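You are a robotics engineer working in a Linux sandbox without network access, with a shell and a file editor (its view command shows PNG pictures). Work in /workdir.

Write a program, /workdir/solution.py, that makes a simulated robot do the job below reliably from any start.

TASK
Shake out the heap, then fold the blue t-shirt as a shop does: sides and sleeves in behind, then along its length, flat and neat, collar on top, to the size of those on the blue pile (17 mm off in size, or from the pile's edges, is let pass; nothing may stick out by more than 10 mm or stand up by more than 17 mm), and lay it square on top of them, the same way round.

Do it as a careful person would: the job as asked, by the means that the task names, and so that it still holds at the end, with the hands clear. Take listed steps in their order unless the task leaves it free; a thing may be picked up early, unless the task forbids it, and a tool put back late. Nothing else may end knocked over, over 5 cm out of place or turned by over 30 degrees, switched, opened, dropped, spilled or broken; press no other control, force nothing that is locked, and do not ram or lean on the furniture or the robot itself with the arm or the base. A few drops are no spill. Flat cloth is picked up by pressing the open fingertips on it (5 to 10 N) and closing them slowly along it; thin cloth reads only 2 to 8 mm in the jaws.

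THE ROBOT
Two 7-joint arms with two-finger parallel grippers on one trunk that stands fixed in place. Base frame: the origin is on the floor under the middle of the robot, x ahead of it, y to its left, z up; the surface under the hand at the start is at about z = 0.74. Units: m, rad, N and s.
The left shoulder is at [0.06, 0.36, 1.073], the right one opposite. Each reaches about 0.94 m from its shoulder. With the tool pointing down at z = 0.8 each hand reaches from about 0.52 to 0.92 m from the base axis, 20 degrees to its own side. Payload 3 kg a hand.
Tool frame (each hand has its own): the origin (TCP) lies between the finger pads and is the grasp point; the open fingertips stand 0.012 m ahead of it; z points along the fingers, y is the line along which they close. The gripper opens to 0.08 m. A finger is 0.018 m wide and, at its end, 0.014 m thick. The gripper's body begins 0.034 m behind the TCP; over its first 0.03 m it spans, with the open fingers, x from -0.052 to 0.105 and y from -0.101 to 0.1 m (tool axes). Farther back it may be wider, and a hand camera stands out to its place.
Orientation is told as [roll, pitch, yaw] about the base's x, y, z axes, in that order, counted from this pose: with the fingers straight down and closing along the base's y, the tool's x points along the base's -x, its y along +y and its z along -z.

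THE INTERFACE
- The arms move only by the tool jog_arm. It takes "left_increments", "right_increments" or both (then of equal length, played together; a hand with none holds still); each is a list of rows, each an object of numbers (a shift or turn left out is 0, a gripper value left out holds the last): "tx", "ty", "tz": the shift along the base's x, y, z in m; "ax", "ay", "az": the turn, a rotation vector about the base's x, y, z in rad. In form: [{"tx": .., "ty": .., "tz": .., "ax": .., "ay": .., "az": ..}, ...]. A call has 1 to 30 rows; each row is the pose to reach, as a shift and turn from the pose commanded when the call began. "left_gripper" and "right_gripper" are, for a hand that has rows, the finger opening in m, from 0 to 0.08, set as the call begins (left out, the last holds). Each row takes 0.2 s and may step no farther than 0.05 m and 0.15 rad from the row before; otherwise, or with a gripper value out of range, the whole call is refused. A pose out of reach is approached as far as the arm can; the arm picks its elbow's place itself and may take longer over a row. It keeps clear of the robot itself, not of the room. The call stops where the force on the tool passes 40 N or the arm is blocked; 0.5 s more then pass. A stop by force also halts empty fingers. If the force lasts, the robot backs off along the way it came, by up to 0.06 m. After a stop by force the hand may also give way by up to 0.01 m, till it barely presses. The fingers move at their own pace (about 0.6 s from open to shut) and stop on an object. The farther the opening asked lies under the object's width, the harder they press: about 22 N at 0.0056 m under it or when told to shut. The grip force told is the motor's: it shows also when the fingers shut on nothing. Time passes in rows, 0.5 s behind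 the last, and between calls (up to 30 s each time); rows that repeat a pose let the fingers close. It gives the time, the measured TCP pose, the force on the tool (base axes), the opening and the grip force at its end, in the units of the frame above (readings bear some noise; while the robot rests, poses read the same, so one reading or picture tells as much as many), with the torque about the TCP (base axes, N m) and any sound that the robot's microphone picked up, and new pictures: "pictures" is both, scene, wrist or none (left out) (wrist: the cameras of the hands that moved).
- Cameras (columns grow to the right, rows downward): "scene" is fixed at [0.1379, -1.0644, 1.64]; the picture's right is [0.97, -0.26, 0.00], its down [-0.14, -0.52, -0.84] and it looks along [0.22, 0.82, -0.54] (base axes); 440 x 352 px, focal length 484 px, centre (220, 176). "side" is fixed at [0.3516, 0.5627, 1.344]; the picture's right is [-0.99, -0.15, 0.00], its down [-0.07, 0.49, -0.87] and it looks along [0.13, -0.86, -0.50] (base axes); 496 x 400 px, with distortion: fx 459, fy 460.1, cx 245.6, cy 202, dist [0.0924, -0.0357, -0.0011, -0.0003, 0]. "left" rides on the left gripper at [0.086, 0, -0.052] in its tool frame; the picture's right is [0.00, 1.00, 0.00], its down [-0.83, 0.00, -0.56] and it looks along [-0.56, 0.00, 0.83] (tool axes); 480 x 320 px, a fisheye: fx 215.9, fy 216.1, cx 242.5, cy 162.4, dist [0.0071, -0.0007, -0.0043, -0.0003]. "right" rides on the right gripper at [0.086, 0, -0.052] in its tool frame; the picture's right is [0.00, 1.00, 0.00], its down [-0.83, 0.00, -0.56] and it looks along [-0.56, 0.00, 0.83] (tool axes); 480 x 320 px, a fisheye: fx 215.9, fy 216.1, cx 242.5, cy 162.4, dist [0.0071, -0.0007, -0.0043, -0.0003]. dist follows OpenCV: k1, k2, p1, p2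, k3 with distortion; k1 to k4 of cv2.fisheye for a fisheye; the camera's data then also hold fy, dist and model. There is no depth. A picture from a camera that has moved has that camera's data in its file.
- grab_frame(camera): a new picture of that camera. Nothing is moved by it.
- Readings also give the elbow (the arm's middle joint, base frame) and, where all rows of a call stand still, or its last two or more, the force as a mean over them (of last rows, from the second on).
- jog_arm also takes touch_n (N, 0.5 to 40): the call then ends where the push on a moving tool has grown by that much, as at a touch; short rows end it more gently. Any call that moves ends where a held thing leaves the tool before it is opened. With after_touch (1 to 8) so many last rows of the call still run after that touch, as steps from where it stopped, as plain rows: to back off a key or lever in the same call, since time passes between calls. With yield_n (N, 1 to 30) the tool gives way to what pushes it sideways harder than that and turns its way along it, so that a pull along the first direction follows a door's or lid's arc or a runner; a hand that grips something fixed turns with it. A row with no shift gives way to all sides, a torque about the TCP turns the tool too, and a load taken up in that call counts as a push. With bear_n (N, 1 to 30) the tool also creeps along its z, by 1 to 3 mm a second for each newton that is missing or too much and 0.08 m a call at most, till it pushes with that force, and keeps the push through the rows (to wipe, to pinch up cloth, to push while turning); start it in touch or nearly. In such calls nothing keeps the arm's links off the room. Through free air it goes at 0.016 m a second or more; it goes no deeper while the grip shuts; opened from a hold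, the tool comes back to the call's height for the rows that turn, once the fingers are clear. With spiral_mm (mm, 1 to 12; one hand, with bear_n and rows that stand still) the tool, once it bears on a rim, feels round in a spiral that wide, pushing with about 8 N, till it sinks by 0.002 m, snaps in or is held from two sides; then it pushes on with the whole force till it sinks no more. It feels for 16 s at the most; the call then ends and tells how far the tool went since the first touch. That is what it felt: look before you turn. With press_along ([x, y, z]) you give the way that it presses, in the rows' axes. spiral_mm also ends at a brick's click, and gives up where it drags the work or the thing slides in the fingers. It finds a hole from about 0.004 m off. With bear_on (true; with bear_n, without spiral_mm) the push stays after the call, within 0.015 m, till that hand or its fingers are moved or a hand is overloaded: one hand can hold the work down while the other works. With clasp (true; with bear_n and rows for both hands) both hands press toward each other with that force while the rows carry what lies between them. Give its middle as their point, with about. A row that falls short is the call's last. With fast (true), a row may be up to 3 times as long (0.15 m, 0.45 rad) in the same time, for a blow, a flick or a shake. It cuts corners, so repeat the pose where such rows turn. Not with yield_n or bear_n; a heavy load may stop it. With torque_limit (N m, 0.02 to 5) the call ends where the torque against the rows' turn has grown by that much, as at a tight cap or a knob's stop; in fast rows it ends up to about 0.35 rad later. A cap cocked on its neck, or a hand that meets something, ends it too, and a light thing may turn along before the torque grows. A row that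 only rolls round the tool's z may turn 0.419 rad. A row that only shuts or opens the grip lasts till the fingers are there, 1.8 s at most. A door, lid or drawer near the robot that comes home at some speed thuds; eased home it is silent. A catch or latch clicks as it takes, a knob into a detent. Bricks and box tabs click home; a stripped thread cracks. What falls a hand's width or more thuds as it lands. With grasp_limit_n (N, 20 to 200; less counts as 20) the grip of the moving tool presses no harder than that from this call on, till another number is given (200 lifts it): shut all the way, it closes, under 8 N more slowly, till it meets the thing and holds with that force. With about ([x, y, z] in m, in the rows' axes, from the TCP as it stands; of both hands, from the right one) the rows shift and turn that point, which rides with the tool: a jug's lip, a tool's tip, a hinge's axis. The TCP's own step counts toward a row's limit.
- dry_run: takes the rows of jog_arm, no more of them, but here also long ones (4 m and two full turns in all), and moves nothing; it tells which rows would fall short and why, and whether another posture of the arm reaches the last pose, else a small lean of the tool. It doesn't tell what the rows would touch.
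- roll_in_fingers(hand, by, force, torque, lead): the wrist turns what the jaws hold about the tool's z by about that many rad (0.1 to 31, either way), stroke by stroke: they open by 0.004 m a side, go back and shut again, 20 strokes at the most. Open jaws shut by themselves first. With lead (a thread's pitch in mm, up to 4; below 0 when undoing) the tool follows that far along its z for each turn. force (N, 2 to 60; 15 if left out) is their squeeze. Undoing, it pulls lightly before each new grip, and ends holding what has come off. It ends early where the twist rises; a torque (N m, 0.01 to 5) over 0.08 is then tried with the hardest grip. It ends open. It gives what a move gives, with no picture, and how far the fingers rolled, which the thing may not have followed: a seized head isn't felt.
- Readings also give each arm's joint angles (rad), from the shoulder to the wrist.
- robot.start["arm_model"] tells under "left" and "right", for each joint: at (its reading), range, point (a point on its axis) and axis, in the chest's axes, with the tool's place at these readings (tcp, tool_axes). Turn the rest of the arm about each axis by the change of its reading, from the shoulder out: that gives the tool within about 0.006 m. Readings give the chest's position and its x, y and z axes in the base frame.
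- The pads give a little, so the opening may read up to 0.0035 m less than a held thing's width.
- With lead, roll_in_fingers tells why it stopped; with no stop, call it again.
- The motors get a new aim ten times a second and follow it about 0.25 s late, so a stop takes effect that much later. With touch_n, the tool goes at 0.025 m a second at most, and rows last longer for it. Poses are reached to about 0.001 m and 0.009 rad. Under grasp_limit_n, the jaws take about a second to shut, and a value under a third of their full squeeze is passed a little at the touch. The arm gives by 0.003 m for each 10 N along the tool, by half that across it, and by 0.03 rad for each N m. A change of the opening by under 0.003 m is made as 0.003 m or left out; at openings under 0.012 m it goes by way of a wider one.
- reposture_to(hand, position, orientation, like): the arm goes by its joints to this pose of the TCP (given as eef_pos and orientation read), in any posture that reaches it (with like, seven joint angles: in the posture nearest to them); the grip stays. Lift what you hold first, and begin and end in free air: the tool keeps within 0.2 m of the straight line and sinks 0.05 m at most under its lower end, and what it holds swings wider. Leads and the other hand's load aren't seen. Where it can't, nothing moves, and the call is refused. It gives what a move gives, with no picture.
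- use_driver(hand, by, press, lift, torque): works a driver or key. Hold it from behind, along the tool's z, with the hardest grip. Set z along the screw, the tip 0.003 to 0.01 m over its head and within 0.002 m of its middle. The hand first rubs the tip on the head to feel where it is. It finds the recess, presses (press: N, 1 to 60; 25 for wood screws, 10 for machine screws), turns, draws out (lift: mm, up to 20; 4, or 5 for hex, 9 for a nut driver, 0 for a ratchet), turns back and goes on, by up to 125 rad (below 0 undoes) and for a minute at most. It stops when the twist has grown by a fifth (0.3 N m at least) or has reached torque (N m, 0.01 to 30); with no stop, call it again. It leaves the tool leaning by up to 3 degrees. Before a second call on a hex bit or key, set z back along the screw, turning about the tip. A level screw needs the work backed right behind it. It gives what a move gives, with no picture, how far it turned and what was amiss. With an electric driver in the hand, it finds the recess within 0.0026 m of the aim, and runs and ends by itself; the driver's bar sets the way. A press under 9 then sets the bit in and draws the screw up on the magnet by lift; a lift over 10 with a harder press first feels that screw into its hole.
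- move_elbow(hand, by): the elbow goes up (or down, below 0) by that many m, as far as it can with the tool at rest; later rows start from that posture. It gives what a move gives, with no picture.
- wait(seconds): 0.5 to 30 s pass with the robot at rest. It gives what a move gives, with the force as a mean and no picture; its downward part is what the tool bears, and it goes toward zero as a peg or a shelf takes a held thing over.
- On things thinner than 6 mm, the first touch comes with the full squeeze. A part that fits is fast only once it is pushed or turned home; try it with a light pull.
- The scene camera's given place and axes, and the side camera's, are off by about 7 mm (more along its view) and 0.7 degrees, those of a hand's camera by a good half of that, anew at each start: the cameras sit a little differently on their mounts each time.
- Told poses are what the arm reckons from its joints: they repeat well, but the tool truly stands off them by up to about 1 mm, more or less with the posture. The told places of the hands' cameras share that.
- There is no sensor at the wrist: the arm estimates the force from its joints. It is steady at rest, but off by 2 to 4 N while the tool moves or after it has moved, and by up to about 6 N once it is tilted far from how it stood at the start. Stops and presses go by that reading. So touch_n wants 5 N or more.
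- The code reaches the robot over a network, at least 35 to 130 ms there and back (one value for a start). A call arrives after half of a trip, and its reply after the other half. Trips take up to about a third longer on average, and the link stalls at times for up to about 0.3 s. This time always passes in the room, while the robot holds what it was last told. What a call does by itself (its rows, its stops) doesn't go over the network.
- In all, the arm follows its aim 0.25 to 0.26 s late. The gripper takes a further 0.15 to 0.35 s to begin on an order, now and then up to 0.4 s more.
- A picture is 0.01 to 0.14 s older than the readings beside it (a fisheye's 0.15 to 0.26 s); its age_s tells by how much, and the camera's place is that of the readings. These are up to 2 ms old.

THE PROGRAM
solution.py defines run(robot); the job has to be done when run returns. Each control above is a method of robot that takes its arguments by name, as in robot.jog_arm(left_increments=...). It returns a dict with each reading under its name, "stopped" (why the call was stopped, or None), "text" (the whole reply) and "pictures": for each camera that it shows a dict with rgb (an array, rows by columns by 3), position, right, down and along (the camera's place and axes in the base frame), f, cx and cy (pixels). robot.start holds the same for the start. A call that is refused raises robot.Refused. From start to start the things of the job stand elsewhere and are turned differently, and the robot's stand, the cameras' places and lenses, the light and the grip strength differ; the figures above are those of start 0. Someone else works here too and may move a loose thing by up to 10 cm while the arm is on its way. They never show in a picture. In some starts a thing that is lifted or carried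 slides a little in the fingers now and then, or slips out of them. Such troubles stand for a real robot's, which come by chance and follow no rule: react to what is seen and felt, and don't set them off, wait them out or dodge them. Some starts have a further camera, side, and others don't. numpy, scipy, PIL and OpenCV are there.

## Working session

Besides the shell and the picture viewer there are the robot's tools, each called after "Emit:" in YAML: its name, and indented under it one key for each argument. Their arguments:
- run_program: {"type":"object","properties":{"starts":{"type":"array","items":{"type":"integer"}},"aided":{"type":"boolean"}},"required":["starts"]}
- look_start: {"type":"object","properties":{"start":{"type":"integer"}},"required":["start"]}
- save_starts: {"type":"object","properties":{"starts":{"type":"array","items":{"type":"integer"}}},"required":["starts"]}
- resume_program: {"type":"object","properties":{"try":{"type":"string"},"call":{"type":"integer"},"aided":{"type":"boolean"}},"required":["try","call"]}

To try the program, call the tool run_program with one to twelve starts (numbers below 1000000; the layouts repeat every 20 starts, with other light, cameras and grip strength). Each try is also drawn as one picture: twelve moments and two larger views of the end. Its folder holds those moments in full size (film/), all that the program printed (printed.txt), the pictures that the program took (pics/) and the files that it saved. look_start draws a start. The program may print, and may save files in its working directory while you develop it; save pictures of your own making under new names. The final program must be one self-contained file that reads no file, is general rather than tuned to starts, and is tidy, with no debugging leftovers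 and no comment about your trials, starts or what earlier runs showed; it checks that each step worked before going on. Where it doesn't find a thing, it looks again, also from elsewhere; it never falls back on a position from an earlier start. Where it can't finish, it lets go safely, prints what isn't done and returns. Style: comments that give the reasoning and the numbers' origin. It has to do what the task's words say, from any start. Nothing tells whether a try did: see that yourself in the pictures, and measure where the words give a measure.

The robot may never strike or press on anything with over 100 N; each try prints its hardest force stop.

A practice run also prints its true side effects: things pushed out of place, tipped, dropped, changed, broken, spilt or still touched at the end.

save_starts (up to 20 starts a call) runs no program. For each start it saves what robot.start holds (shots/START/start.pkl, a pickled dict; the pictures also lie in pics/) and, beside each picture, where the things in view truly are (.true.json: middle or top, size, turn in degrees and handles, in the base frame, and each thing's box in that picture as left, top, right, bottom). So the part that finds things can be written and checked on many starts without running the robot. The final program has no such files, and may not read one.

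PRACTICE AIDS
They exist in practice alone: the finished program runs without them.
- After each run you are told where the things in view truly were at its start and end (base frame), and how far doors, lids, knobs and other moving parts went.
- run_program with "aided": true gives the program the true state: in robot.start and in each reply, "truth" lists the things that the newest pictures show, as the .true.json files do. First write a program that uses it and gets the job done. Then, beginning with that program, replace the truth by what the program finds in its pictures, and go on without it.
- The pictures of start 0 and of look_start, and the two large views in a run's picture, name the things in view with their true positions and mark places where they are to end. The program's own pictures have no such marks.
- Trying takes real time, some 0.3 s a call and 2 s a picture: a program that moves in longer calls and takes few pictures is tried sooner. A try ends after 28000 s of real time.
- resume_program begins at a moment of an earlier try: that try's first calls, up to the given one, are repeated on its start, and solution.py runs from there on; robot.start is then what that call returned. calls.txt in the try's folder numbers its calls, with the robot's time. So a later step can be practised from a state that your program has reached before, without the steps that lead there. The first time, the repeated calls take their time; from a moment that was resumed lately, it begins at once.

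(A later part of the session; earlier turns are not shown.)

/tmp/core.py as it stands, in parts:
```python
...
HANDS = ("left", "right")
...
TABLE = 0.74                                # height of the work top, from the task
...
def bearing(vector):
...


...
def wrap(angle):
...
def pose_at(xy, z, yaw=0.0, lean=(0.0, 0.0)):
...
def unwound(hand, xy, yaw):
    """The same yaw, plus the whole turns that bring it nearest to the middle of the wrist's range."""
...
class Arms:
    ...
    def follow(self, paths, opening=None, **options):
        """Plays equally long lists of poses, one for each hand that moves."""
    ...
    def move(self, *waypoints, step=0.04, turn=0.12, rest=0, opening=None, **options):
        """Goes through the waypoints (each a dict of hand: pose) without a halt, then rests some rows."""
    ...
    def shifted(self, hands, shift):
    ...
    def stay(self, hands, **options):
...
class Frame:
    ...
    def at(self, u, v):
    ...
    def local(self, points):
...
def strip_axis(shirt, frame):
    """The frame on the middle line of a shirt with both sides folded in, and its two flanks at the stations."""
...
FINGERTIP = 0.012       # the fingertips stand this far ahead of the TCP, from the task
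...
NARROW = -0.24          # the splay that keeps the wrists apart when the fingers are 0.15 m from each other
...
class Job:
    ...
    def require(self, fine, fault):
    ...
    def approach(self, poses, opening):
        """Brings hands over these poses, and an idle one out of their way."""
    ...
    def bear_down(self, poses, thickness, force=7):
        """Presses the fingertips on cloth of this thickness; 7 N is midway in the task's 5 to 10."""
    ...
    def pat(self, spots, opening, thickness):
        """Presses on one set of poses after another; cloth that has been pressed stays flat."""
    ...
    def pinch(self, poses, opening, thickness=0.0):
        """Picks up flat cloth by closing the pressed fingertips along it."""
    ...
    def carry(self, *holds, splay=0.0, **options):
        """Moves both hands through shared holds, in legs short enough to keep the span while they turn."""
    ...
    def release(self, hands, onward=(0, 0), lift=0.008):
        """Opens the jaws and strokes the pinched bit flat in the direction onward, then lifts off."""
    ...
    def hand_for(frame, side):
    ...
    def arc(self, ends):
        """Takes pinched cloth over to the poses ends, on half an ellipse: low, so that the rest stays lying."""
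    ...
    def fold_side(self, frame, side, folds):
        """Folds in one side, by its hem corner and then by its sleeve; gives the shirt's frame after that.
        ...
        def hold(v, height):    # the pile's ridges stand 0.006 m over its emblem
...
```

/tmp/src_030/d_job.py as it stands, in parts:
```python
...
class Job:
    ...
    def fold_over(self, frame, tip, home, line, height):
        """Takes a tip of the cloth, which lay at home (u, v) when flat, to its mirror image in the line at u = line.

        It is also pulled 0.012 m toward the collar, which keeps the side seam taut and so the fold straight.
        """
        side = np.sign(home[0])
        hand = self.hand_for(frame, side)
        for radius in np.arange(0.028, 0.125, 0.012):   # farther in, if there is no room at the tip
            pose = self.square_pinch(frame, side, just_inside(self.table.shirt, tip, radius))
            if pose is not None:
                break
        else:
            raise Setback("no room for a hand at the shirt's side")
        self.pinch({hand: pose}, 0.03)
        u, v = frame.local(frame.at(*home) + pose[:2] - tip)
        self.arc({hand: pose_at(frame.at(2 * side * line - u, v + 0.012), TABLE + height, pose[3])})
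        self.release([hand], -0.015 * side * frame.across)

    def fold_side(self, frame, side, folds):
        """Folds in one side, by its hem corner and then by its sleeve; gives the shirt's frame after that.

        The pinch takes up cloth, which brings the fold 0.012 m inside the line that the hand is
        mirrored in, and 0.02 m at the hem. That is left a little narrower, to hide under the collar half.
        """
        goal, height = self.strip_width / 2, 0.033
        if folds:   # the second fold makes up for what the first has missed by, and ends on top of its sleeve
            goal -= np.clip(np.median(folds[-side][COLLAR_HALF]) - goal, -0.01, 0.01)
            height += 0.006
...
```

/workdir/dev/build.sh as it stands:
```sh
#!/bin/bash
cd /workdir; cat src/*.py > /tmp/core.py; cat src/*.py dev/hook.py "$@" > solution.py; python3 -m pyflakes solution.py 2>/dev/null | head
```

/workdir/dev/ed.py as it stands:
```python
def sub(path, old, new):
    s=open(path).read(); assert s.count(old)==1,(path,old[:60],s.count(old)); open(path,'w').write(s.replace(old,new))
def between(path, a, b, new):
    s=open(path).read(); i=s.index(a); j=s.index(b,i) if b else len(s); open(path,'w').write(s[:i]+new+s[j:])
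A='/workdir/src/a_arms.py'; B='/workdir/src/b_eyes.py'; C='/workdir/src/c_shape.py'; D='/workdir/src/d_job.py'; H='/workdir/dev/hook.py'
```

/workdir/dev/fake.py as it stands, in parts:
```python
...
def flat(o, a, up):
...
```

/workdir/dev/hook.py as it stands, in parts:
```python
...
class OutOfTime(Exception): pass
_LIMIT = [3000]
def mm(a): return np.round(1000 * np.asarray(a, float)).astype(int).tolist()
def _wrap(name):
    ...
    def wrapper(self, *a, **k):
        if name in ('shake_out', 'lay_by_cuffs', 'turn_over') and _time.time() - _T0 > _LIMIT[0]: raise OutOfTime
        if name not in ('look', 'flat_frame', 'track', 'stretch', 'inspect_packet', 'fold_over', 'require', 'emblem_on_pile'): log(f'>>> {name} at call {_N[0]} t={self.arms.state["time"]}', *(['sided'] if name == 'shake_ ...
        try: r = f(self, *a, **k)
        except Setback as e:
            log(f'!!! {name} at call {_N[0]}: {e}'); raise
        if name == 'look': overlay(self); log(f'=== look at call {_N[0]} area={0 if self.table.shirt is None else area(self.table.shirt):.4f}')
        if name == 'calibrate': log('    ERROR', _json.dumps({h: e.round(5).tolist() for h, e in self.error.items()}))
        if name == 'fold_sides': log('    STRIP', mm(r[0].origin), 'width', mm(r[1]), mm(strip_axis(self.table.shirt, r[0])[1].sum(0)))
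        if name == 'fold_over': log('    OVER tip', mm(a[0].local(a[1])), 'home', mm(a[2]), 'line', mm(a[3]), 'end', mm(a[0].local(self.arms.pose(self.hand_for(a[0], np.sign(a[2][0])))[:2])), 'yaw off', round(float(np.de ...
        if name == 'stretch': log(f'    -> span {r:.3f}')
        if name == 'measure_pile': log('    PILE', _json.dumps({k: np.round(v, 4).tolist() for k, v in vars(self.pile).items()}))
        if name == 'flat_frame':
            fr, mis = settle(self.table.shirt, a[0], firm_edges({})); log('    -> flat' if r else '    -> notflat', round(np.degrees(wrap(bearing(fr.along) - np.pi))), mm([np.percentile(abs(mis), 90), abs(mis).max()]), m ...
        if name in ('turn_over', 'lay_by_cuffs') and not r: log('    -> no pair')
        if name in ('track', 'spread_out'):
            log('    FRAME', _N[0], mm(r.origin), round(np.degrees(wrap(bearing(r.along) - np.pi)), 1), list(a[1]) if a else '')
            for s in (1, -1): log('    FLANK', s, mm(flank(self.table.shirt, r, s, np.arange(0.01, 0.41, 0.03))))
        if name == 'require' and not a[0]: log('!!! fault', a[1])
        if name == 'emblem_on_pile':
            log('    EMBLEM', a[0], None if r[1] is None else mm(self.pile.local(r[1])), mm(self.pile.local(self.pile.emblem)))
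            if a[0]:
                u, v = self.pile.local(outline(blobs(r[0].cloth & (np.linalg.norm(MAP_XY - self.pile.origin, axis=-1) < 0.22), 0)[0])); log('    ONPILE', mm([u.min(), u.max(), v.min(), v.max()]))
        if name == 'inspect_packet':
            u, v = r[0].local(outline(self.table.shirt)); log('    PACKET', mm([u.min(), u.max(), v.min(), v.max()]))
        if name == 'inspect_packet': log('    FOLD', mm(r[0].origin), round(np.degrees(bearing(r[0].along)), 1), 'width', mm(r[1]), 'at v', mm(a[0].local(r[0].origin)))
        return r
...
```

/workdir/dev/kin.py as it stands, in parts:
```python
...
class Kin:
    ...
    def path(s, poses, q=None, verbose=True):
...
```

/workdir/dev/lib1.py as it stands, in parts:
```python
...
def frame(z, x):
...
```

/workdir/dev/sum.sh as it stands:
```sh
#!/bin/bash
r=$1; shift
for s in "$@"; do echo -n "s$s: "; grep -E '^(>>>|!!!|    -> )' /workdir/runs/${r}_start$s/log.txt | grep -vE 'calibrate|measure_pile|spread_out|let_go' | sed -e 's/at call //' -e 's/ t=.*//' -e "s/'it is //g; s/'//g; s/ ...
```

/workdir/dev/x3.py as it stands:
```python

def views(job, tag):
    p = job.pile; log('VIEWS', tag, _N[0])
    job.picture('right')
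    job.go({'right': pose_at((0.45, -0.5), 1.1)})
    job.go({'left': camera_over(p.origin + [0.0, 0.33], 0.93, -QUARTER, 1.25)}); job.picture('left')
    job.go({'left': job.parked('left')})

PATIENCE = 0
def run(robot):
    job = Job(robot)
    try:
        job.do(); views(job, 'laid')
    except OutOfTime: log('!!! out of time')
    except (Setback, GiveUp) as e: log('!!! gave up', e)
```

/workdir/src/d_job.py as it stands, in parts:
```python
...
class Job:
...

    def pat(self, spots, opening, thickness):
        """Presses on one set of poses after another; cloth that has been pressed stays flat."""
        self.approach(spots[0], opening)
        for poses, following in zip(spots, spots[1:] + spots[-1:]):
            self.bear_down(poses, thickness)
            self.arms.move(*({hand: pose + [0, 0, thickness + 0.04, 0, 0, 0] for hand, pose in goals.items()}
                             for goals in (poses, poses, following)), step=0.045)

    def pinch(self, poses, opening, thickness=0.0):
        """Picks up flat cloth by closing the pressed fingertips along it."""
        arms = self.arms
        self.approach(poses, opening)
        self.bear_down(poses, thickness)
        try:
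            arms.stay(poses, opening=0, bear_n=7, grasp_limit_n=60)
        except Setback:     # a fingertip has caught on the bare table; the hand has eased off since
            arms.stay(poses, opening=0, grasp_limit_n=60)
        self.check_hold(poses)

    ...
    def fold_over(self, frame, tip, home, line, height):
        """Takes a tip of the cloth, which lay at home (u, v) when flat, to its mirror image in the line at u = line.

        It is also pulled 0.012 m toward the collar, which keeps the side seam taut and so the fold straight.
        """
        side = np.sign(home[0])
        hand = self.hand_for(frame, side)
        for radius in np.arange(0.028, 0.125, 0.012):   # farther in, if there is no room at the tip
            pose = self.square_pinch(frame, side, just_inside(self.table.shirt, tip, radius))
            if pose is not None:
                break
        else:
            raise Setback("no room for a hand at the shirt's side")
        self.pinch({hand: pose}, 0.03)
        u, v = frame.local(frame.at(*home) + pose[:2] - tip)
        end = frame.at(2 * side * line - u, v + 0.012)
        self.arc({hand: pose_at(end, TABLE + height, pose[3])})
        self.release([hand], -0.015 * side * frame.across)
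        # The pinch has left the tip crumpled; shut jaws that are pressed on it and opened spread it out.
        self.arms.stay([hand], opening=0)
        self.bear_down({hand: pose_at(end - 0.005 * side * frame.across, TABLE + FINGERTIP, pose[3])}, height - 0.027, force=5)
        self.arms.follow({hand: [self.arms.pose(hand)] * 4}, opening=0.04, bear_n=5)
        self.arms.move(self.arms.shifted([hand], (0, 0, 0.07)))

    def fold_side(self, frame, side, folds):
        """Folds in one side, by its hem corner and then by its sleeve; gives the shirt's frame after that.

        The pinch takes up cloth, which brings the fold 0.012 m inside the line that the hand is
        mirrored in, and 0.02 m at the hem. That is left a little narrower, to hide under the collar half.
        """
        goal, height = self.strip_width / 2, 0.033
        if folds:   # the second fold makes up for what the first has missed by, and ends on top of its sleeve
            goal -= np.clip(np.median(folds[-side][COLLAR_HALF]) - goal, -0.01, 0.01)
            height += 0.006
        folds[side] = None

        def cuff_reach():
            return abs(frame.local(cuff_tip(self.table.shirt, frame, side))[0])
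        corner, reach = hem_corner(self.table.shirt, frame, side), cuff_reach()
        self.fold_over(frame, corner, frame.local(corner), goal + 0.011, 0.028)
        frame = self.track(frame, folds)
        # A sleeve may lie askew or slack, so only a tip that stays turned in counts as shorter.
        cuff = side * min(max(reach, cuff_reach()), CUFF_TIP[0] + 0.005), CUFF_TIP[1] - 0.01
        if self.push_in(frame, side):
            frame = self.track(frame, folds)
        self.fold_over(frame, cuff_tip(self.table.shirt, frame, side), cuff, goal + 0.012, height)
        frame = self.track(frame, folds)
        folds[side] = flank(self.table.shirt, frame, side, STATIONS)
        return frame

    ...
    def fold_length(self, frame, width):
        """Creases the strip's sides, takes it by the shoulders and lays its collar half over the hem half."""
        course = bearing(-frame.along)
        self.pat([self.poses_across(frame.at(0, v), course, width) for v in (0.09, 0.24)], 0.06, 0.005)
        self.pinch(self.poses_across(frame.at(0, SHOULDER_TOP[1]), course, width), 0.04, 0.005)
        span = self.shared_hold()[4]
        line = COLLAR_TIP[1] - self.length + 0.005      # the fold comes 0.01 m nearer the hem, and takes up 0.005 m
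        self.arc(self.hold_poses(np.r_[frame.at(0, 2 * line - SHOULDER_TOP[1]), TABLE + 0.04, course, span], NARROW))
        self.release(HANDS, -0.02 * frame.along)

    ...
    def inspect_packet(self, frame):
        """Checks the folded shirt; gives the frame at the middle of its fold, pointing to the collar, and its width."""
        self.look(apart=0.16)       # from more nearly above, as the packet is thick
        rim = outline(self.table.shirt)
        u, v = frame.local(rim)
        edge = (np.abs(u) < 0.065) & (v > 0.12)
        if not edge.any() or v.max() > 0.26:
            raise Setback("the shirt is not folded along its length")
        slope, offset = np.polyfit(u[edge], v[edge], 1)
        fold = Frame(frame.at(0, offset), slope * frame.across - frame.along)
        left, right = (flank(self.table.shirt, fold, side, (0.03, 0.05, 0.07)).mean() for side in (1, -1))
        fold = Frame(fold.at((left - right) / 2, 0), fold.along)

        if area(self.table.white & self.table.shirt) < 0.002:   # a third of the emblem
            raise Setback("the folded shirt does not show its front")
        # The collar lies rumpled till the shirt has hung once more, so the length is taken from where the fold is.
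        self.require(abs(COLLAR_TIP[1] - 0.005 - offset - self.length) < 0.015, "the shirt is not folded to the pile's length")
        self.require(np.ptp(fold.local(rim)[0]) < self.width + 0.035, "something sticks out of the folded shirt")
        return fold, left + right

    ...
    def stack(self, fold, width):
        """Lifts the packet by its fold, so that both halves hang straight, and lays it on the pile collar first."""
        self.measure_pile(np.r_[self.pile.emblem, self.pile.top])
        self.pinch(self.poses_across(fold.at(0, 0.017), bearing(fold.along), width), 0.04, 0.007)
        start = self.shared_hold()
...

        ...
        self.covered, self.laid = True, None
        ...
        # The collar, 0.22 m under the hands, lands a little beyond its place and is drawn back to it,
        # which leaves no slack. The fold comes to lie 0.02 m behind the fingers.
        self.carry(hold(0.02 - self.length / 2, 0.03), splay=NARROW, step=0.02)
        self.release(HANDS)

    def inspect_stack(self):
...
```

```bash
cd /workdir; python3 - <<'E'
import sys,json; sys.path.insert(0,'dev')
from ed import *
between(D,'    def pat(self, spots','    def pinch(self, poses','''    def pat(self, spots, opening, thickness):
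        """Presses cloth down to this thickness at one set of poses after another; pressed, it stays flat."""
        self.approach(spots[0], opening)
        # Each height comes twice, so that the arm gets there and does not drag the cloth on a cut corner.
        self.arms.move(*({hand: pose + [0, 0, thickness + lift, 0, 0, 0] for hand, pose in poses.items()}
                         for poses in spots for lift in (0.04, 0.04, 0, 0, 0.04, 0.04)), step=0.047)

''')
between(D,'        end = frame.at(2 * side * line - u, v + 0.012)','    def fold_side(self','''        self.arc({hand: pose_at(frame.at(2 * side * line - u, v + 0.012), TABLE + height, pose[3])})
        self.release([hand], -0.015 * side * frame.across)

    def smooth_tip(self, hand, back, thickness):
        """The pinch has left a tip crumpled, this far back from the hand; shut jaws pressed on it and opened spread it."""
        pose = self.arms.pose(hand)
        self.arms.stay([hand], opening=0)
        self.bear_down({hand: pose_at(pose[:2] + back, TABLE + FINGERTIP, pose[3])}, thickness, force=5)
        self.arms.follow({hand: [self.arms.pose(hand)] * 4}, opening=0.04, bear_n=5)
        self.arms.move(self.arms.shifted([hand], (0, 0, 0.07)))

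''')
sub(D,'''cuff, goal + 0.012, height)
''','''cuff, goal + 0.013, height)
        self.smooth_tip(self.hand_for(frame, side), 0.01 * side * frame.across, height - 0.028)
''')
sub(D,"which brings the fold 0.012 m inside","which brings the fold 0.013 m inside")
sub(D,"for v in (0.09, 0.24)], 0.06, 0.005)","for v in (0.09, 0.24)], 0.06, 0.006)")
sub(D,'''The fold comes to lie 0.02 m behind the fingers.
        self.carry(hold(0.02 - self.length / 2, 0.03), splay=NARROW, step=0.02)
        self.release(HANDS)
''','''Once patted flat, the fold lies 0.024 m behind the fingers.
        self.carry(hold(0.024 - self.length / 2, 0.03), splay=NARROW, step=0.02)
        self.release(HANDS)
        # Two pats side by side put the fingertips 0.047 m apart across the shirt; pressed, it is 0.017 m thick.
        yaw = unwound("right", self.pile.origin, bearing(self.pile.along))
        self.pat([{"right": pose_at(self.pile.at(u * (-1) ** row, v), self.pile.top + FINGERTIP, yaw)}
                  for row, v in enumerate(np.arange(-0.09, 0.08, 0.04)) for u in (-0.023, 0.023)], 0.08, 0.017)
''')
sub(D,'''        self.require(np.ptp(fold.local(rim)[0]) < self.width + 0.035,''','''        # Hung by a skewed fold, the two halves would swing apart by twice its angle.
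        self.require(abs(slope) < 0.06, "the fold across the shirt is askew")
        self.require(np.ptp(fold.local(rim)[0]) < self.width + 0.02,''')
sub(H,"_LIMIT = [3000]","_LIMIT = [4000]")
sub(H,"'at v', mm(a[0].local(r[0].origin)))","'at v', mm(a[0].local(r[0].origin)), 'skew', round(np.degrees(wrap(bearing(r[0].along) - bearing(-a[0].along))), 1))")
sub(H,"mm(strip_axis(self.table.shirt, r[0])[1].sum(0)))","mm(strip_axis(self.table.shirt, r[0])[1].sum(0)), 'off', mm(np.diff(strip_axis(self.table.shirt, r[0])[1], axis=0)[0] / 2))")
E
dev/build.sh dev/x3.py; python3 dev/fake.py | grep -v FLANK | tail -12; rm -rf /tmp/src_034; cp -r src /tmp/src_034
```

```text
    PACKET [-90, 90, 0, 204]
    FOLD [516, 50] -0.0 width 180 at v [0, 206] skew 0.0
>>> stack at call 263 t=362.4
>>> measure_pile at call 263 t=362.4
    PILE {"origin": [0.4406, -0.3297], "along": [0.9799, 0.1994], "across": [-0.1994, 0.9799], "width": 0.1748, "length": 0.2136, "top": 0.7766, "emblem": [0.4077, -0.3366]}
    EMBLEM 0 [0, -34] [0, -34]
>>> inspect_stack at call 280 t=399.7
    EMBLEM 0.02 [0, -32] [0, -34]
    ONPILE [-83, 83, -102, 101]
VIEWS laid 283
[287] snap left picture<views
[288] go<views  t=406.6 real=9 L[0.45, 0.42, 1.08, 0.0, -0.0, 0.0] w=0.08 F=[0.0, 0.0, 0.0] 
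```

Emit:
run_program:
  starts: [40,42,43,44,47,50,53,59]
  aided: true

```text
start 40: the program ran to its end; ended at 481 s after 260 calls; force stops 1, the hardest at 40 N; side effects: none; picture: runs/034_start40/film.png
truly, at the start (base frame, m): blue t-shirt middle [0.42, -0.087, 0.774], its own corners (two of the hem, then the upper outer ends) [[0.409, -0.121, 0.741], [0.398, -0.063, 0.742], [0.411, 0.025, 0.741], [0.463, -0.14, 0.741]], the middle of its top edge [0.415, -0.063, 0.797], 18% lying open; folded blue t-shirt middle [0.438, -0.314, 0.771], turned -75.0 degrees; folded blue t-shirt middle [0.448, -0.302, 0.75], turned -77.0 degrees; icing bottle middle [0.468, -0.59, 0.791], turned -90.0 degrees; icing bottle middle [0.548, -0.59, 0.791], turned -90.0 degrees; washing basket middle [0.773, -0.37, 0.777], turned -90.0 degrees; icing bottle middle [0.388, -0.59, 0.791], turned -90.0 degrees; grass nozzle middle [0.498, -0.66, 0.756], turned -90.0 degrees; star nozzle middle [0.438, -0.66, 0.759], turned -90.0 degrees; round nozzle middle [0.378, -0.66, 0.758], turned -90.0 degrees; small dropper bottle middle [0.308, 0.369, 0.773], turned -115.0 degrees
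truly, at the end (base frame, m): blue t-shirt middle [0.42, -0.318, 0.794], its own corners (two of the hem, then the upper outer ends) [[0.501, -0.298, 0.789], [0.487, -0.333, 0.793], [0.454, -0.269, 0.795], [0.448, -0.348, 0.786]], the middle of its top edge [0.521, -0.271, 0.783], 26% lying open; small dropper bottle middle [0.348, 0.411, 0.773], turned -65.0 degrees; icing bottle middle [0.468, -0.59, 0.791], turned -90.0 degrees; small dropper bottle middle [0.348, 0.495, 0.773], turned -115.0 degrees; icing bottle middle [0.388, -0.59, 0.791], turned -90.0 degrees; colour holder middle [0.418, 0.495, 0.753], turned -90.0 degrees; small dropper bottle middle [0.308, 0.453, 0.773], turned -90.0 degrees; icing bottle middle [0.548, -0.59, 0.791], turned -90.0 degrees; small dropper bottle middle [0.308, 0.369, 0.773], turned -115.0 degrees; small dropper bottle middle [0.308, 0.537, 0.773], turned -65.0 degrees; striped tea towel middle [0.607, 0.504, 0.767], its own corners [[0.62, 0.646, 0.766], [0.542, 0.504, 0.745], [0.688, 0.402, 0.747], [0.677, 0.488, 0.745]], 20% lying open; small dropper bottle middle [0.348, 0.579, 0.773], turned -90.0 degrees; towel tray middle [0.593, 0.495, 0.752], turned -90.0 degrees; star nozzle middle [0.438, -0.66, 0.759], turned -90.0 degrees; folded blue t-shirt middle [0.438, -0.314, 0.771], turned -75.0 degrees; grass nozzle middle [0.498, -0.66, 0.756], turned -90.0 degrees

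start 42: the program ran to its end; ended at 809 s after 407 calls; force stops 0; side effects: none; picture: runs/034_start42/film.png
truly, at the start (base frame, m): blue t-shirt middle [0.414, -0.082, 0.776], its own corners (two of the hem, then the upper outer ends) [[0.479, -0.083, 0.742], [0.419, -0.088, 0.741], [0.377, 0.013, 0.741], [0.467, -0.158, 0.746]], the middle of its top edge [0.326, -0.081, 0.75], 19% lying open; folded blue t-shirt middle [0.445, -0.357, 0.771], turned -78.0 degrees; washing basket middle [0.737, -0.358, 0.777], turned -91.0 degrees; folded blue t-shirt middle [0.456, -0.345, 0.75], turned -81.0 degrees; icing bottle middle [0.548, -0.59, 0.791], turned -90.0 degrees; icing bottle middle [0.468, -0.59, 0.791], turned -90.0 degrees; small dropper bottle middle [0.308, 0.369, 0.773], turned -115.0 degrees; small dropper bottle middle [0.348, 0.411, 0.773], turned -65.0 degrees
truly, at the end (base frame, m): blue t-shirt middle [0.434, -0.359, 0.793], its own corners (two of the hem, then the upper outer ends) [[0.524, -0.324, 0.79], [0.534, -0.371, 0.787], [0.485, -0.309, 0.799], [0.431, -0.343, 0.786]], the middle of its top edge [0.539, -0.33, 0.785], 27% lying open; icing bottle middle [0.468, -0.59, 0.791], turned -90.0 degrees; small dropper bottle middle [0.348, 0.495, 0.773], turned -115.0 degrees; icing bottle middle [0.388, -0.59, 0.791], turned -90.0 degrees; colour holder middle [0.418, 0.495, 0.753], turned -90.0 degrees; small dropper bottle middle [0.308, 0.453, 0.773], turned -90.0 degrees; icing bottle middle [0.548, -0.59, 0.791], turned -90.0 degrees; folded blue t-shirt middle [0.445, -0.357, 0.771], turned -78.0 degrees; small dropper bottle middle [0.308, 0.537, 0.773], turned -65.0 degrees; striped tea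 towel middle [0.607, 0.504, 0.767], its own corners [[0.62, 0.646, 0.766], [0.542, 0.504, 0.745], [0.688, 0.402, 0.747], [0.677, 0.488, 0.745]], 20% lying open; small dropper bottle middle [0.348, 0.579, 0.773], turned -90.0 degrees; towel tray middle [0.593, 0.495, 0.752], turned -90.0 degrees; star nozzle middle [0.438, -0.66, 0.759], turned -90.0 degrees; folded blue t-shirt middle [0.456, -0.345, 0.75], turned -81.0 degrees; grass nozzle middle [0.498, -0.66, 0.756], turned -90.0 degrees; round nozzle middle [0.378, -0.66, 0.758], turned -90.0 degrees

start 43: the program ran to its end; ended at 395 s after 239 calls; force stops 0; side effects: none; picture: runs/034_start43/film.png
truly, at the start (base frame, m): blue t-shirt middle [0.512, -0.063, 0.774], its own corners (two of the hem, then the upper outer ends) [[0.523, -0.029, 0.741], [0.534, -0.086, 0.742], [0.521, -0.175, 0.741], [0.469, -0.01, 0.741]], the middle of its top edge [0.517, -0.087, 0.797], 18% lying open; folded blue t-shirt middle [0.572, -0.302, 0.771], turned -101.0 degrees; folded blue t-shirt middle [0.581, -0.304, 0.75], turned -104.0 degrees; small dropper bottle middle [0.448, 0.411, 0.773], turned -65.0 degrees; small dropper bottle middle [0.408, 0.369, 0.773], turned -115.0 degrees; striped tea towel middle [0.707, 0.504, 0.767], its own corners [[0.72, 0.646, 0.766], [0.642, 0.504, 0.745], [0.788, 0.402, 0.747], [0.777, 0.488, 0.745]], 20% lying open; towel tray middle [0.693, 0.495, 0.752], turned -90.0 degrees; colour holder middle [0.518, 0.495, 0.753], turned -90.0 degrees; icing bottle middle [0.568, -0.59, 0.791], turned -90.0 degrees; icing bottle middle [0.488, -0.59, 0.791], turned -90.0 degrees; small dropper bottle middle [0.408, 0.453, 0.773], turned -90.0 degrees
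truly, at the end (base frame, m): blue t-shirt middle [0.564, -0.299, 0.793], its own corners (two of the hem, then the upper outer ends) [[0.657, -0.279, 0.795], [0.64, -0.35, 0.791], [0.613, -0.261, 0.805], [0.602, -0.293, 0.787]], the middle of its top edge [0.673, -0.324, 0.784], 27% lying open; small dropper bottle middle [0.448, 0.411, 0.773], turned -65.0 degrees; small dropper bottle middle [0.408, 0.453, 0.773], turned -90.0 degrees; small dropper bottle middle [0.408, 0.369, 0.773], turned -115.0 degrees; small dropper bottle middle [0.448, 0.495, 0.773], turned -115.0 degrees; icing bottle middle [0.488, -0.59, 0.791], turned -90.0 degrees; small dropper bottle middle [0.408, 0.537, 0.773], turned -65.0 degrees; colour holder middle [0.518, 0.495, 0.753], turned -90.0 degrees; small dropper bottle middle [0.448, 0.579, 0.773], turned -90.0 degrees; icing bottle middle [0.568, -0.59, 0.791], turned -90.0 degrees; small dropper bottle middle [0.408, 0.621, 0.773], turned -115.0 degrees; round nozzle middle [0.478, -0.66, 0.758], turned -90.0 degrees; icing bottle middle [0.648, -0.59, 0.791], turned -90.0 degrees; star nozzle middle [0.538, -0.66, 0.759], turned -90.0 degrees; folded blue t-shirt middle [0.572, -0.303, 0.771], turned -101.0 degrees; grass nozzle middle [0.598, -0.66, 0.756], turned -90.0 degrees

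start 44: the program ran to its end; ended at 358 s after 199 calls; force stops 0; side effects: none; picture: runs/034_start44/film.png
truly, at the start (base frame, m): blue t-shirt middle [0.412, -0.063, 0.774], its own corners (two of the hem, then the upper outer ends) [[0.423, -0.029, 0.741], [0.434, -0.087, 0.742], [0.421, -0.175, 0.741], [0.369, -0.01, 0.741]], the middle of its top edge [0.417, -0.087, 0.797], 18% lying open; folded blue t-shirt middle [0.457, -0.334, 0.771], turned -58.0 degrees; folded blue t-shirt middle [0.462, -0.329, 0.75], turned -60.0 degrees; icing bottle middle [0.548, -0.59, 0.791], turned -90.0 degrees; icing bottle middle [0.468, -0.59, 0.791], turned -90.0 degrees; icing bottle middle [0.388, -0.59, 0.791], turned -90.0 degrees; washing basket middle [0.768, -0.348, 0.777], turned -87.0 degrees; grass nozzle middle [0.498, -0.66, 0.756], turned -90.0 degrees; star nozzle middle [0.438, -0.66, 0.759], turned -90.0 degrees; small dropper bottle middle [0.308, 0.369, 0.773], turned -115.0 degrees; round nozzle middle [0.378, -0.66, 0.758], turned -90.0 degrees; small dropper bottle middle [0.348, 0.411, 0.773], turned -65.0 degrees
truly, at the end (base frame, m): blue t-shirt middle [0.437, -0.341, 0.792], its own corners (two of the hem, then the upper outer ends) [[0.432, -0.216, 0.742], [0.476, -0.374, 0.789], [0.468, -0.315, 0.79], [0.434, -0.27, 0.786]], the middle of its top edge [0.532, -0.269, 0.783], 30% lying open; small dropper bottle middle [0.348, 0.411, 0.773], turned -65.0 degrees; icing bottle middle [0.468, -0.59, 0.791], turned -90.0 degrees; small dropper bottle middle [0.348, 0.495, 0.773], turned -115.0 degrees; icing bottle middle [0.388, -0.59, 0.791], turned -90.0 degrees; colour holder middle [0.418,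 0.495, 0.753], turned -90.0 degrees; small dropper bottle middle [0.308, 0.453, 0.773], turned -90.0 degrees; icing bottle middle [0.548, -0.59, 0.791], turned -90.0 degrees; small dropper bottle middle [0.308, 0.369, 0.773], turned -115.0 degrees; small dropper bottle middle [0.308, 0.537, 0.773], turned -65.0 degrees; striped tea towel middle [0.607, 0.504, 0.767], its own corners [[0.62, 0.646, 0.766], [0.542, 0.504, 0.745], [0.688, 0.402, 0.747], [0.677, 0.488, 0.745]], 20% lying open; small dropper bottle middle [0.348, 0.579, 0.773], turned -90.0 degrees; folded blue t-shirt middle [0.457, -0.334, 0.771], turned -58.0 degrees; towel tray middle [0.593, 0.495, 0.752], turned -90.0 degrees; star nozzle middle [0.438, -0.66, 0.759], turned -90.0 degrees; grass nozzle middle [0.498, -0.66, 0.756], turned -90.0 degrees

start 47: the program ran to its end; ended at 722 s after 365 calls; force stops 2, the hardest at 40 N; side effects: none; picture: runs/034_start47/film.png
truly, at the start (base frame, m): blue t-shirt middle [0.42, -0.187, 0.774], its own corners (two of the hem, then the upper outer ends) [[0.409, -0.22, 0.741], [0.398, -0.163, 0.742], [0.411, -0.074, 0.741], [0.463, -0.24, 0.741]], the middle of its top edge [0.415, -0.162, 0.797], 18% lying open; folded blue t-shirt middle [0.486, -0.447, 0.771], turned -96.0 degrees; folded blue t-shirt middle [0.496, -0.45, 0.75], turned -98.0 degrees; icing bottle middle [0.468, -0.69, 0.791], turned -90.0 degrees; icing bottle middle [0.548, -0.69, 0.791], turned -90.0 degrees; icing bottle middle [0.388, -0.69, 0.791], turned -90.0 degrees; grass nozzle middle [0.498, -0.76, 0.756], turned -90.0 degrees; star nozzle middle [0.438, -0.76, 0.759], turned -90.0 degrees; round nozzle middle [0.378, -0.76,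 0.758], turned -90.0 degrees; washing basket middle [0.759, -0.439, 0.777], turned -92.0 degrees; small dropper bottle middle [0.308, 0.269, 0.773], turned -115.0 degrees
truly, at the end (base frame, m): blue t-shirt middle [0.597, -0.073, 0.745], its own corners (two of the hem, then the upper outer ends) [[0.394, 0.095, 0.742], [0.403, -0.202, 0.742], [0.678, -0.31, 0.76], [0.676, 0.165, 0.749]], the middle of its top edge [0.614, -0.084, 0.746], 74% lying open; folded blue t-shirt middle [0.486, -0.447, 0.771], turned -96.0 degrees; folded blue t-shirt middle [0.496, -0.45, 0.75], turned -98.0 degrees; striped tea towel middle [0.607, 0.404, 0.767], its own corners [[0.62, 0.546, 0.766], [0.542, 0.404, 0.745], [0.688, 0.302, 0.747], [0.677, 0.388, 0.745]], 20% lying open; towel tray middle [0.593, 0.395, 0.752], turned -90.0 degrees; small dropper bottle middle [0.348, 0.311, 0.773], turned -65.0 degrees; colour holder middle [0.418, 0.395, 0.753], turned -90.0 degrees
Beginning anew: jog_arm was refused: row 13 steps farther than a row can; nothing moved.

start 50: the program ran to its end; ended at 702 s after 386 calls; force stops 0; side effects: none; picture: runs/034_start50/film.png
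truly, at the start (base frame, m): blue t-shirt middle [0.52, -0.087, 0.774], its own corners (two of the hem, then the upper outer ends) [[0.509, -0.121, 0.741], [0.498, -0.063, 0.742], [0.511, 0.025, 0.741], [0.563, -0.14, 0.741]], the middle of its top edge [0.515, -0.063, 0.797], 18% lying open; folded blue t-shirt middle [0.559, -0.343, 0.771], turned -105.0 degrees; folded blue t-shirt middle [0.568, -0.343, 0.75], turned -107.0 degrees; icing bottle middle [0.488, -0.59, 0.791], turned -90.0 degrees; icing bottle middle [0.568, -0.59, 0.791], turned -90.0 degrees; icing bottle middle [0.648, -0.59, 0.791], turned -90.0 degrees
truly, at the end (base frame, m): blue t-shirt middle [0.628, 0.052, 0.745], its own corners (two of the hem, then the upper outer ends) [[0.431, 0.216, 0.742], [0.425, -0.093, 0.748], [0.717, -0.188, 0.755], [0.722, 0.26, 0.757]], the middle of its top edge [0.649, 0.057, 0.746], 74% lying open; folded blue t-shirt middle [0.559, -0.343, 0.771], turned -105.0 degrees; folded blue t-shirt middle [0.568, -0.343, 0.75], turned -107.0 degrees; small dropper bottle middle [0.448, 0.411, 0.773], turned -65.0 degrees; small dropper bottle middle [0.408, 0.369, 0.773], turned -115.0 degrees; striped tea towel middle [0.707, 0.504, 0.767], its own corners [[0.72, 0.646, 0.766], [0.642, 0.504, 0.745], [0.788, 0.402, 0.747], [0.777, 0.488, 0.745]], 20% lying open; colour holder middle [0.518, 0.495, 0.753], turned -90.0 degrees; small dropper bottle middle [0.448, 0.495, 0.773], turned -115.0 degrees; small dropper bottle middle [0.408, 0.453, 0.773], turned -90.0 degrees; towel tray middle [0.693, 0.495, 0.752], turned -90.0 degrees
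Beginning anew: jog_arm was refused: row 15 steps farther than a row can; nothing moved.

start 53: the program ran to its end; ended at 813 s after 435 calls; force stops 0; side effects: none; picture: runs/034_start53/film.png
truly, at the start (base frame, m): blue t-shirt middle [0.47, -0.187, 0.774], its own corners (two of the hem, then the upper outer ends) [[0.459, -0.22, 0.741], [0.448, -0.163, 0.742], [0.461, -0.074, 0.741], [0.513, -0.24, 0.741]], the middle of its top edge [0.465, -0.162, 0.797], 18% lying open; folded blue t-shirt middle [0.494, -0.414, 0.771], turned -96.0 degrees; folded blue t-shirt middle [0.504, -0.417, 0.75], turned -99.0 degrees; icing bottle middle [0.518, -0.69, 0.791], turned -90.0 degrees; icing bottle middle [0.438, -0.69, 0.791], turned -90.0 degrees; icing bottle middle [0.598, -0.69, 0.791], turned -90.0 degrees; star nozzle middle [0.488, -0.76, 0.759], turned -90.0 degrees; round nozzle middle [0.428, -0.76, 0.758], turned -90.0 degrees; grass nozzle middle [0.548, -0.76, 0.756], turned -90.0 degrees; washing basket middle [0.791, -0.42, 0.777], turned -100.0 degrees
truly, at the end (base frame, m): blue t-shirt middle [0.533, -0.044, 0.771], its own corners (two of the hem, then the upper outer ends) [[0.521, -0.012, 0.745], [0.532, -0.174, 0.741], [0.518, -0.039, 0.741], [0.479, -0.01, 0.761]], the middle of its top edge [0.583, -0.06, 0.746], 17% lying open; folded blue t-shirt middle [0.494, -0.414, 0.771], turned -96.0 degrees; folded blue t-shirt middle [0.504, -0.417, 0.75], turned -99.0 degrees; striped tea towel middle [0.657, 0.404, 0.767], its own corners [[0.67, 0.546, 0.766], [0.592, 0.404, 0.745], [0.738, 0.302, 0.747], [0.727, 0.388, 0.745]], 20% lying open; towel tray middle [0.643, 0.395, 0.752], turned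 -90.0 degrees; small dropper bottle middle [0.398, 0.311, 0.773], turned -65.0 degrees; colour holder middle [0.468, 0.395, 0.753], turned -90.0 degrees; washing basket middle [0.793, -0.44, 0.777], turned -124.0 degrees; small dropper bottle middle [0.358, 0.269, 0.773], turned -115.0 degrees; small dropper bottle middle [0.398, 0.395, 0.773], turned -115.0 degrees
Beginning anew: jog_arm was refused: row 15 steps farther than a row can; nothing moved.
Beginning anew: jog_arm was refused: row 14 steps farther than a row can; nothing moved.

start 59: the program ran to its end; ended at 657 s after 324 calls; force stops 2, the hardest at 40 N; side effects: none; picture: runs/034_start59/film.png
truly, at the start (base frame, m): blue t-shirt middle [0.42, -0.187, 0.774], its own corners (two of the hem, then the upper outer ends) [[0.409, -0.22, 0.741], [0.398, -0.163, 0.742], [0.411, -0.074, 0.741], [0.463, -0.24, 0.741]], the middle of its top edge [0.415, -0.162, 0.797], 18% lying open; folded blue t-shirt middle [0.458, -0.409, 0.771], turned -104.0 degrees; folded blue t-shirt middle [0.467, -0.409, 0.75], turned -107.0 degrees; icing bottle middle [0.388, -0.69, 0.791], turned -90.0 degrees; icing bottle middle [0.468, -0.69, 0.791], turned -90.0 degrees; icing bottle middle [0.548, -0.69, 0.791], turned -90.0 degrees; small dropper bottle middle [0.308, 0.269, 0.773], turned -115.0 degrees
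truly, at the end (base frame, m): blue t-shirt middle [0.551, -0.044, 0.751], its own corners (two of the hem, then the upper outer ends) [[0.487, -0.137, 0.763], [0.495, -0.241, 0.742], [0.355, -0.034, 0.741], [0.69, 0.079, 0.746]], the middle of its top edge [0.554, 0.126, 0.748], 63% lying open; folded blue t-shirt middle [0.458, -0.409, 0.771], turned -104.0 degrees; striped tea towel middle [0.607, 0.404, 0.767], its own corners [[0.62, 0.546, 0.766], [0.542, 0.404, 0.745], [0.688, 0.302, 0.747], [0.677, 0.388, 0.745]], 20% lying open; folded blue t-shirt middle [0.467, -0.409, 0.75], turned -107.0 degrees; towel tray middle [0.593, 0.395, 0.752], turned -90.0 degrees; small dropper bottle middle [0.348, 0.311, 0.773], turned -65.0 degrees; colour holder middle [0.418, 0.395, 0.753], turned -90.0 degrees; small dropper bottle middle [0.348, 0.395, 0.773], turned -115.0 degrees; washing basket middle [0.744, -0.462, 0.777], turned -94.0 degrees
```

```bash
cd /workdir; dev/sum.sh 034 40 42 43 44 47 50 53 59; grep -HE "STRIP|PACKET|FOLD |ONPILE|EMBLEM 0.02" runs/034*/log.txt | sed 's#runs/##; s#/log.txt:##' | cut -c1-230; python3 dev/tops.py 034_start{40,42,43,44,47,50,53,59}
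```

```text
s40: shake_out 28|span 0.455|cuffs 68|span 0.379|U 86|turn_over 85|no pair|cuffs 85|no pair|shake_out 85|span 0.455|cuffs 113|span 0.455|U 7|turn_over 129|span 0.301|D 178|flat -2 [4, 7] [245, 200] hem [-3, -6]|open_sleeve 144|flat -2 [3, 6] [247, 245] hem [-1, -3]|fold_sides 151|fold_side 151|push_in 163|fold_side 180|push_in 191|fold_length 218|stack 235|inspect_stack 252|t=481.0 real=2723
s42: shake_out 29|span 0.455|cuffs 67|!!! stretch 74: a move was stopped: stopped in row 5 (right hand): the held thing left the|!!! cuffs 74: a move was stopped: stopped in row 5 (right hand): the held thing left the t|cuffs 83|no pair|shake_out 83|span 0.454|cuffs 121|span 0.455|D 5|notflat -178 [31, 67] [249, 239] hem [98, 116]|cuffs 137|no pair|shake_out 137|span 0.455|cuffs 166|!!! stretch 173: a move was stopped: stopped in row 4 (right hand): the force on the tool |!!! cuffs 173: a move was stopped: stopped in row 4 (right hand): the force on the tool ch|cuffs 183|no pair|shake_out 183|span 0.454|U -27|turn_over 223|span 0.301|U 177|turn_over 238|no pair|cuffs 238|no pair|shake_out 238|span 0.456|cuffs 266|span 0.455|U 3|turn_over 282|span 0.302|D -177|flat 3 [3, 4] [245, 201] hem [-3, -2]|open_sleeve 297|flat 3 [3, 4] [245, 248] hem [2, -4]|fold_sides 304|fold_side 304|push_in 315|fold_side 331|push_in 342|fold_length 368|stack 382|inspect_stack 399|t=808.9 real=4579
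s43: shake_out 29|span 0.455|cuffs 70|span 0.455|U 3|turn_over 86|span 0.301|D -177|flat 2 [2, 4] [235, 244] hem [-4, -3]|fold_sides 105|fold_side 105|push_in 121|fold_side 152|push_in 166|fold_length 197|!!! fault the fold across the shirt is askew|stack 214|inspect_stack 231|t=395.2 real=2202
s44: shake_out 29|span 0.455|cuffs 67|span 0.363|U -7|turn_over 84|span 0.301|D -178|flat 5 [7, 9] [227, 237] hem [37, 22]|open_sleeve 99|flat 6 [6, 11] [239, 242] hem [43, 18]|fold_sides 106|fold_side 106|push_in 117|fold_side 133|push_in 144|!!! fault a side of the shirt is not folded straight|fold_length 160|!!! fault something sticks out of the folded shirt|stack 174|inspect_stack 191|t=357.7 real=2161
s47: shake_out 28|span 0.454|U -32|turn_over 66|span 0.301|U 178|turn_over 82|no pair|cuffs 82|no pair|shake_out 82|span 0.454|cuffs 109|span 0.455|U -3|turn_over 125|span 0.301|D 178|flat 0 [3, 4] [235, 215] hem [4, -7]|open_sleeve 140|flat 0 [3, 4] [235, 249] hem [4, -6]|fold_sides 147|fold_side 147|push_in 158|fold_side 174|push_in 185|fold_length 210|stack 224|!!! stack 232: jog_arm was refused: row 13 steps farther than a row can; nothing moved|shake_out 239|span 0.455|cuffs 278|span 0.382|cuffs 294|span 0.454|!!! cuffs 303: a move was stopped: stopped in row 15 (right hand): the force on the tool p|cuffs 311|no pair|shake_out 311|span 0.455|cuffs 350|span 0.455|U 1|!!! out of time|t=721.8 real=4039
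s50: shake_out 28|span 0.454|cuffs 70|span 0.375|cuffs 88|span 0.454|cuffs 104|span 0.455|U -1|turn_over 120|span 0.302|D -178|flat 1 [4, 6] [247, 247] hem [-5, -2]|fold_sides 138|fold_side 138|push_in 152|fold_side 171|push_in 185|fold_length 216|!!! fault the fold across the shirt is askew|stack 233|!!! stack 241: jog_arm was refused: row 15 steps farther than a row can; nothing moved|shake_out 248|span 0.454|cuffs 289|span 0.368|cuffs 307|span 0.454|cuffs 322|span 0.367|D 84|notflat -90 [27, 45] [160, 180] hem [47, 25]|cuffs 340|no pair|shake_out 340|span 0.455|cuffs 369|span 0.455|U -3|!!! out of time|t=701.9 real=4082
s53: shake_out 30|span 0.455|cuffs 71|span 0.455|U -2|turn_over 88|span 0.301|U -176|turn_over 103|no pair|cuffs 103|no pair|shake_out 103|span 0.454|cuffs 129|span 0.455|U 3|turn_over 145|span 0.301|D 179|flat -2 [3, 7] [242, 209] hem [-2, 4]|open_sleeve 160|flat -2 [3, 7] [241, 247] hem [5, 4]|fold_sides 167|fold_side 167|push_in 178|fold_side 194|push_in 205|fold_length 230|!!! fault the fold across the shirt is askew|stack 244|!!! stack 252: jog_arm was refused: row 15 steps farther than a row can; nothing moved|shake_out 260|span 0.455|cuffs 298|span 0.455|U 3|turn_over 314|span 0.302|D -179|flat 0 [7, 10] [218, 206] hem [3, 14]|open_sleeve 329|open_sleeve 332|flat -1 [7, 10] [248, 248] hem [9, 15]|fold_sides 339|fold_side 339|push_in 350|fold_side 366|push_in 377|!!! fault a side of the shirt is not folded straight|fold_length 402|!!! fault the fold across the shirt is askew|!!! fault something sticks out of the folded shirt|stack 419|!!! stack 427: jog_arm was refused: row 14 steps farther than a row can; nothing moved|!!! out of time|t=812.5 real=4288
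s59: shake_out 28|span 0.455|cuffs 67|span 0.454|U -3|turn_over 83|span 0.301|U 179|turn_over 98|no pair|cuffs 98|no pair|shake_out 98|span 0.454|cuffs 125|span 0.395|cuffs 143|span 0.455|cuffs 158|span 0.334|cuffs 174|span 0.454|shake_out 191|span 0.455|cuffs 232|span 0.350|cuffs 250|span 0.455|cuffs 267|span 0.369|cuffs 284|no pair|shake_out 284|span 0.454|!!! out of time|t=657.2 real=4022
034_start40    STRIP [739, 38] width 162 [142, 144, 150, 154, 157, 158, 160, 161, 162, 162, 160, 160, 162, 163, 164, 164, 163] off [0, 1, 1, 0, 0, 0, -1, -2, -1, -1, -1, 0, 1, 1, 2, 1, -1]
034_start40    PACKET [-85, 83, -1, 214]
034_start40    FOLD [549, 22] 5.7 width 163 at v [4, 191] skew 1.9
034_start40    EMBLEM 0.02 [19, -43] [2, -32]
034_start40    ONPILE [-92, 99, -122, 101]
034_start42    STRIP [745, 80] width 173 [148, 153, 157, 161, 163, 165, 166, 167, 167, 168, 168, 170, 173, 175, 176, 176, 175] off [2, 0, -1, -1, -1, -1, 0, 1, 2, 1, 0, -1, 0, 0, 0, 0, 0]
034_start42    PACKET [-89, 89, -1, 200]
034_start42    FOLD [550, 62] 5.8 width 177 at v [4, 196] skew 1.7
034_start42    EMBLEM 0.02 [8, -39] [2, -32]
034_start42    ONPILE [-101, 98, -119, 105]
034_start43    STRIP [848, 70] width 179 [159, 162, 166, 169, 172, 175, 177, 179, 180, 180, 177, 175, 177, 179, 178, 179, 181] off [2, 1, 1, 0, 0, 0, 0, 0, -1, -1, -3, -2, -2, 0, 0, 2, 4]
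034_start43    PACKET [-94, 92, -1, 201]
034_start43    FOLD [655, 56] 7.6 width 183 at v [3, 193] skew 4.5
034_start43    EMBLEM 0.02 [0, -38] [2, -32]
034_start43    ONPILE [-100, 101, -110, 110]
034_start44    STRIP [740, 85] width 173 [200, 196, 186, 177, 168, 162, 162, 162, 161, 164, 167, 170, 172, 176, 179, 182, 181] off [17, 13, 6, -1, -8, -12, -11, -9, -7, -6, -4, -2, 0, 3, 5, 8, 10]
034_start44    PACKET [-102, 126, -2, 190]
034_start44    FOLD [554, 45] 12.5 width 192 at v [9, 190] skew 3.3
034_start44    EMBLEM 0.02 [7, -35] [2, -32]
034_start44    ONPILE [-102, 111, -127, 114]
034_start47    STRIP [740, -31] width 166 [145, 150, 154, 158, 162, 163, 165, 165, 166, 168, 167, 165, 165, 166, 166, 162, 161] off [0, 0, 1, 1, 0, 1, 0, -1, -1, -1, -2, 0, 1, 0, 1, 0, 1]
034_start47    PACKET [-95, 94, -3, 203]
034_start47    FOLD [541, -47] 4.6 width 183 at v [9, 199] skew 2.8
034_start50    STRIP [834, 50] width 167 [128, 134, 142, 146, 150, 152, 153, 155, 159, 160, 161, 163, 167, 171, 175, 177, 178] off [1, 1, 0, 0, 1, 0, 0, 0, -1, -2, -2, -2, -1, 0, 1, 1, 2]
034_start50    PACKET [-97, 89, -2, 200]
034_start50    FOLD [641, 28] 9.7 width 171 at v [11, 194] skew 6.6
034_start53    STRIP [778, -31] width 168 [156, 158, 160, 162, 166, 170, 172, 174, 176, 176, 172, 172, 168, 168, 168, 166, 162] off [1, 0, -1, -2, -2, -1, 0, 1, 2, 2, 3, 1, 1, -1, 0, -1, -3]
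034_start53    PACKET [-97, 95, -4, 207]
034_start53    FOLD [578, -39] 5.8 width 186 at v [7, 200] skew 5.4
034_start53    STRIP [799, -67] width 179 [228, 221, 208, 195, 194, 188, 179, 183, 185, 185, 181, 179, 179, 177, 179, 176, 173] off [-15, -9, -3, 3, 4, 6, 11, 8, 6, 5, 2, 0, -1, -3, -5, -5, -6]
034_start53    PACKET [-141, 107, -2, 202]
034_start53    FOLD [609, -65] 3.4 width 213 at v [9, 189] skew 6.8
034_start40 21 sides side over 28 push_in over 33 side over 33 push_in 33 over 45 length 46 stack inspect_stack 74 74
034_start42 21 sides side over 31 push_in over 36 side over 36 push_in 36 over 40 length 62 stack inspect_stack 71 71
034_start43 22 sides side over 27 push_in 27 over 32 side over 32 push_in 32 over 39 length 58 stack inspect_stack 72 72
034_start44 27 sides side over 36 push_in over 42 side over 42 push_in over 47 length 52 stack inspect_stack 75 75
034_start47 21 sides side over 29 push_in over 35 side over 35 push_in 35 over 37 length 69 stack let_go spread_out 108 shake_out 28 lay_by_cuffs 43 lay_by_cuffs let_go 45 lay_by_cuffs shake_out 34 lay_by_cuffs 27
034_start50 18 sides side over 25 push_in over 35 side over 35 push_in 35 over 37 length 54 stack let_go spread_out 111 shake_out 35 lay_by_cuffs 31 lay_by_cuffs 55 lay_by_cuffs 50 lay_by_cuffs shake_out 34 lay_by_cuffs 30
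034_start53 24 sides side over 24 push_in over 35 side over 35 push_in 35 over 43 length 55 stack let_go spread_out 90
```

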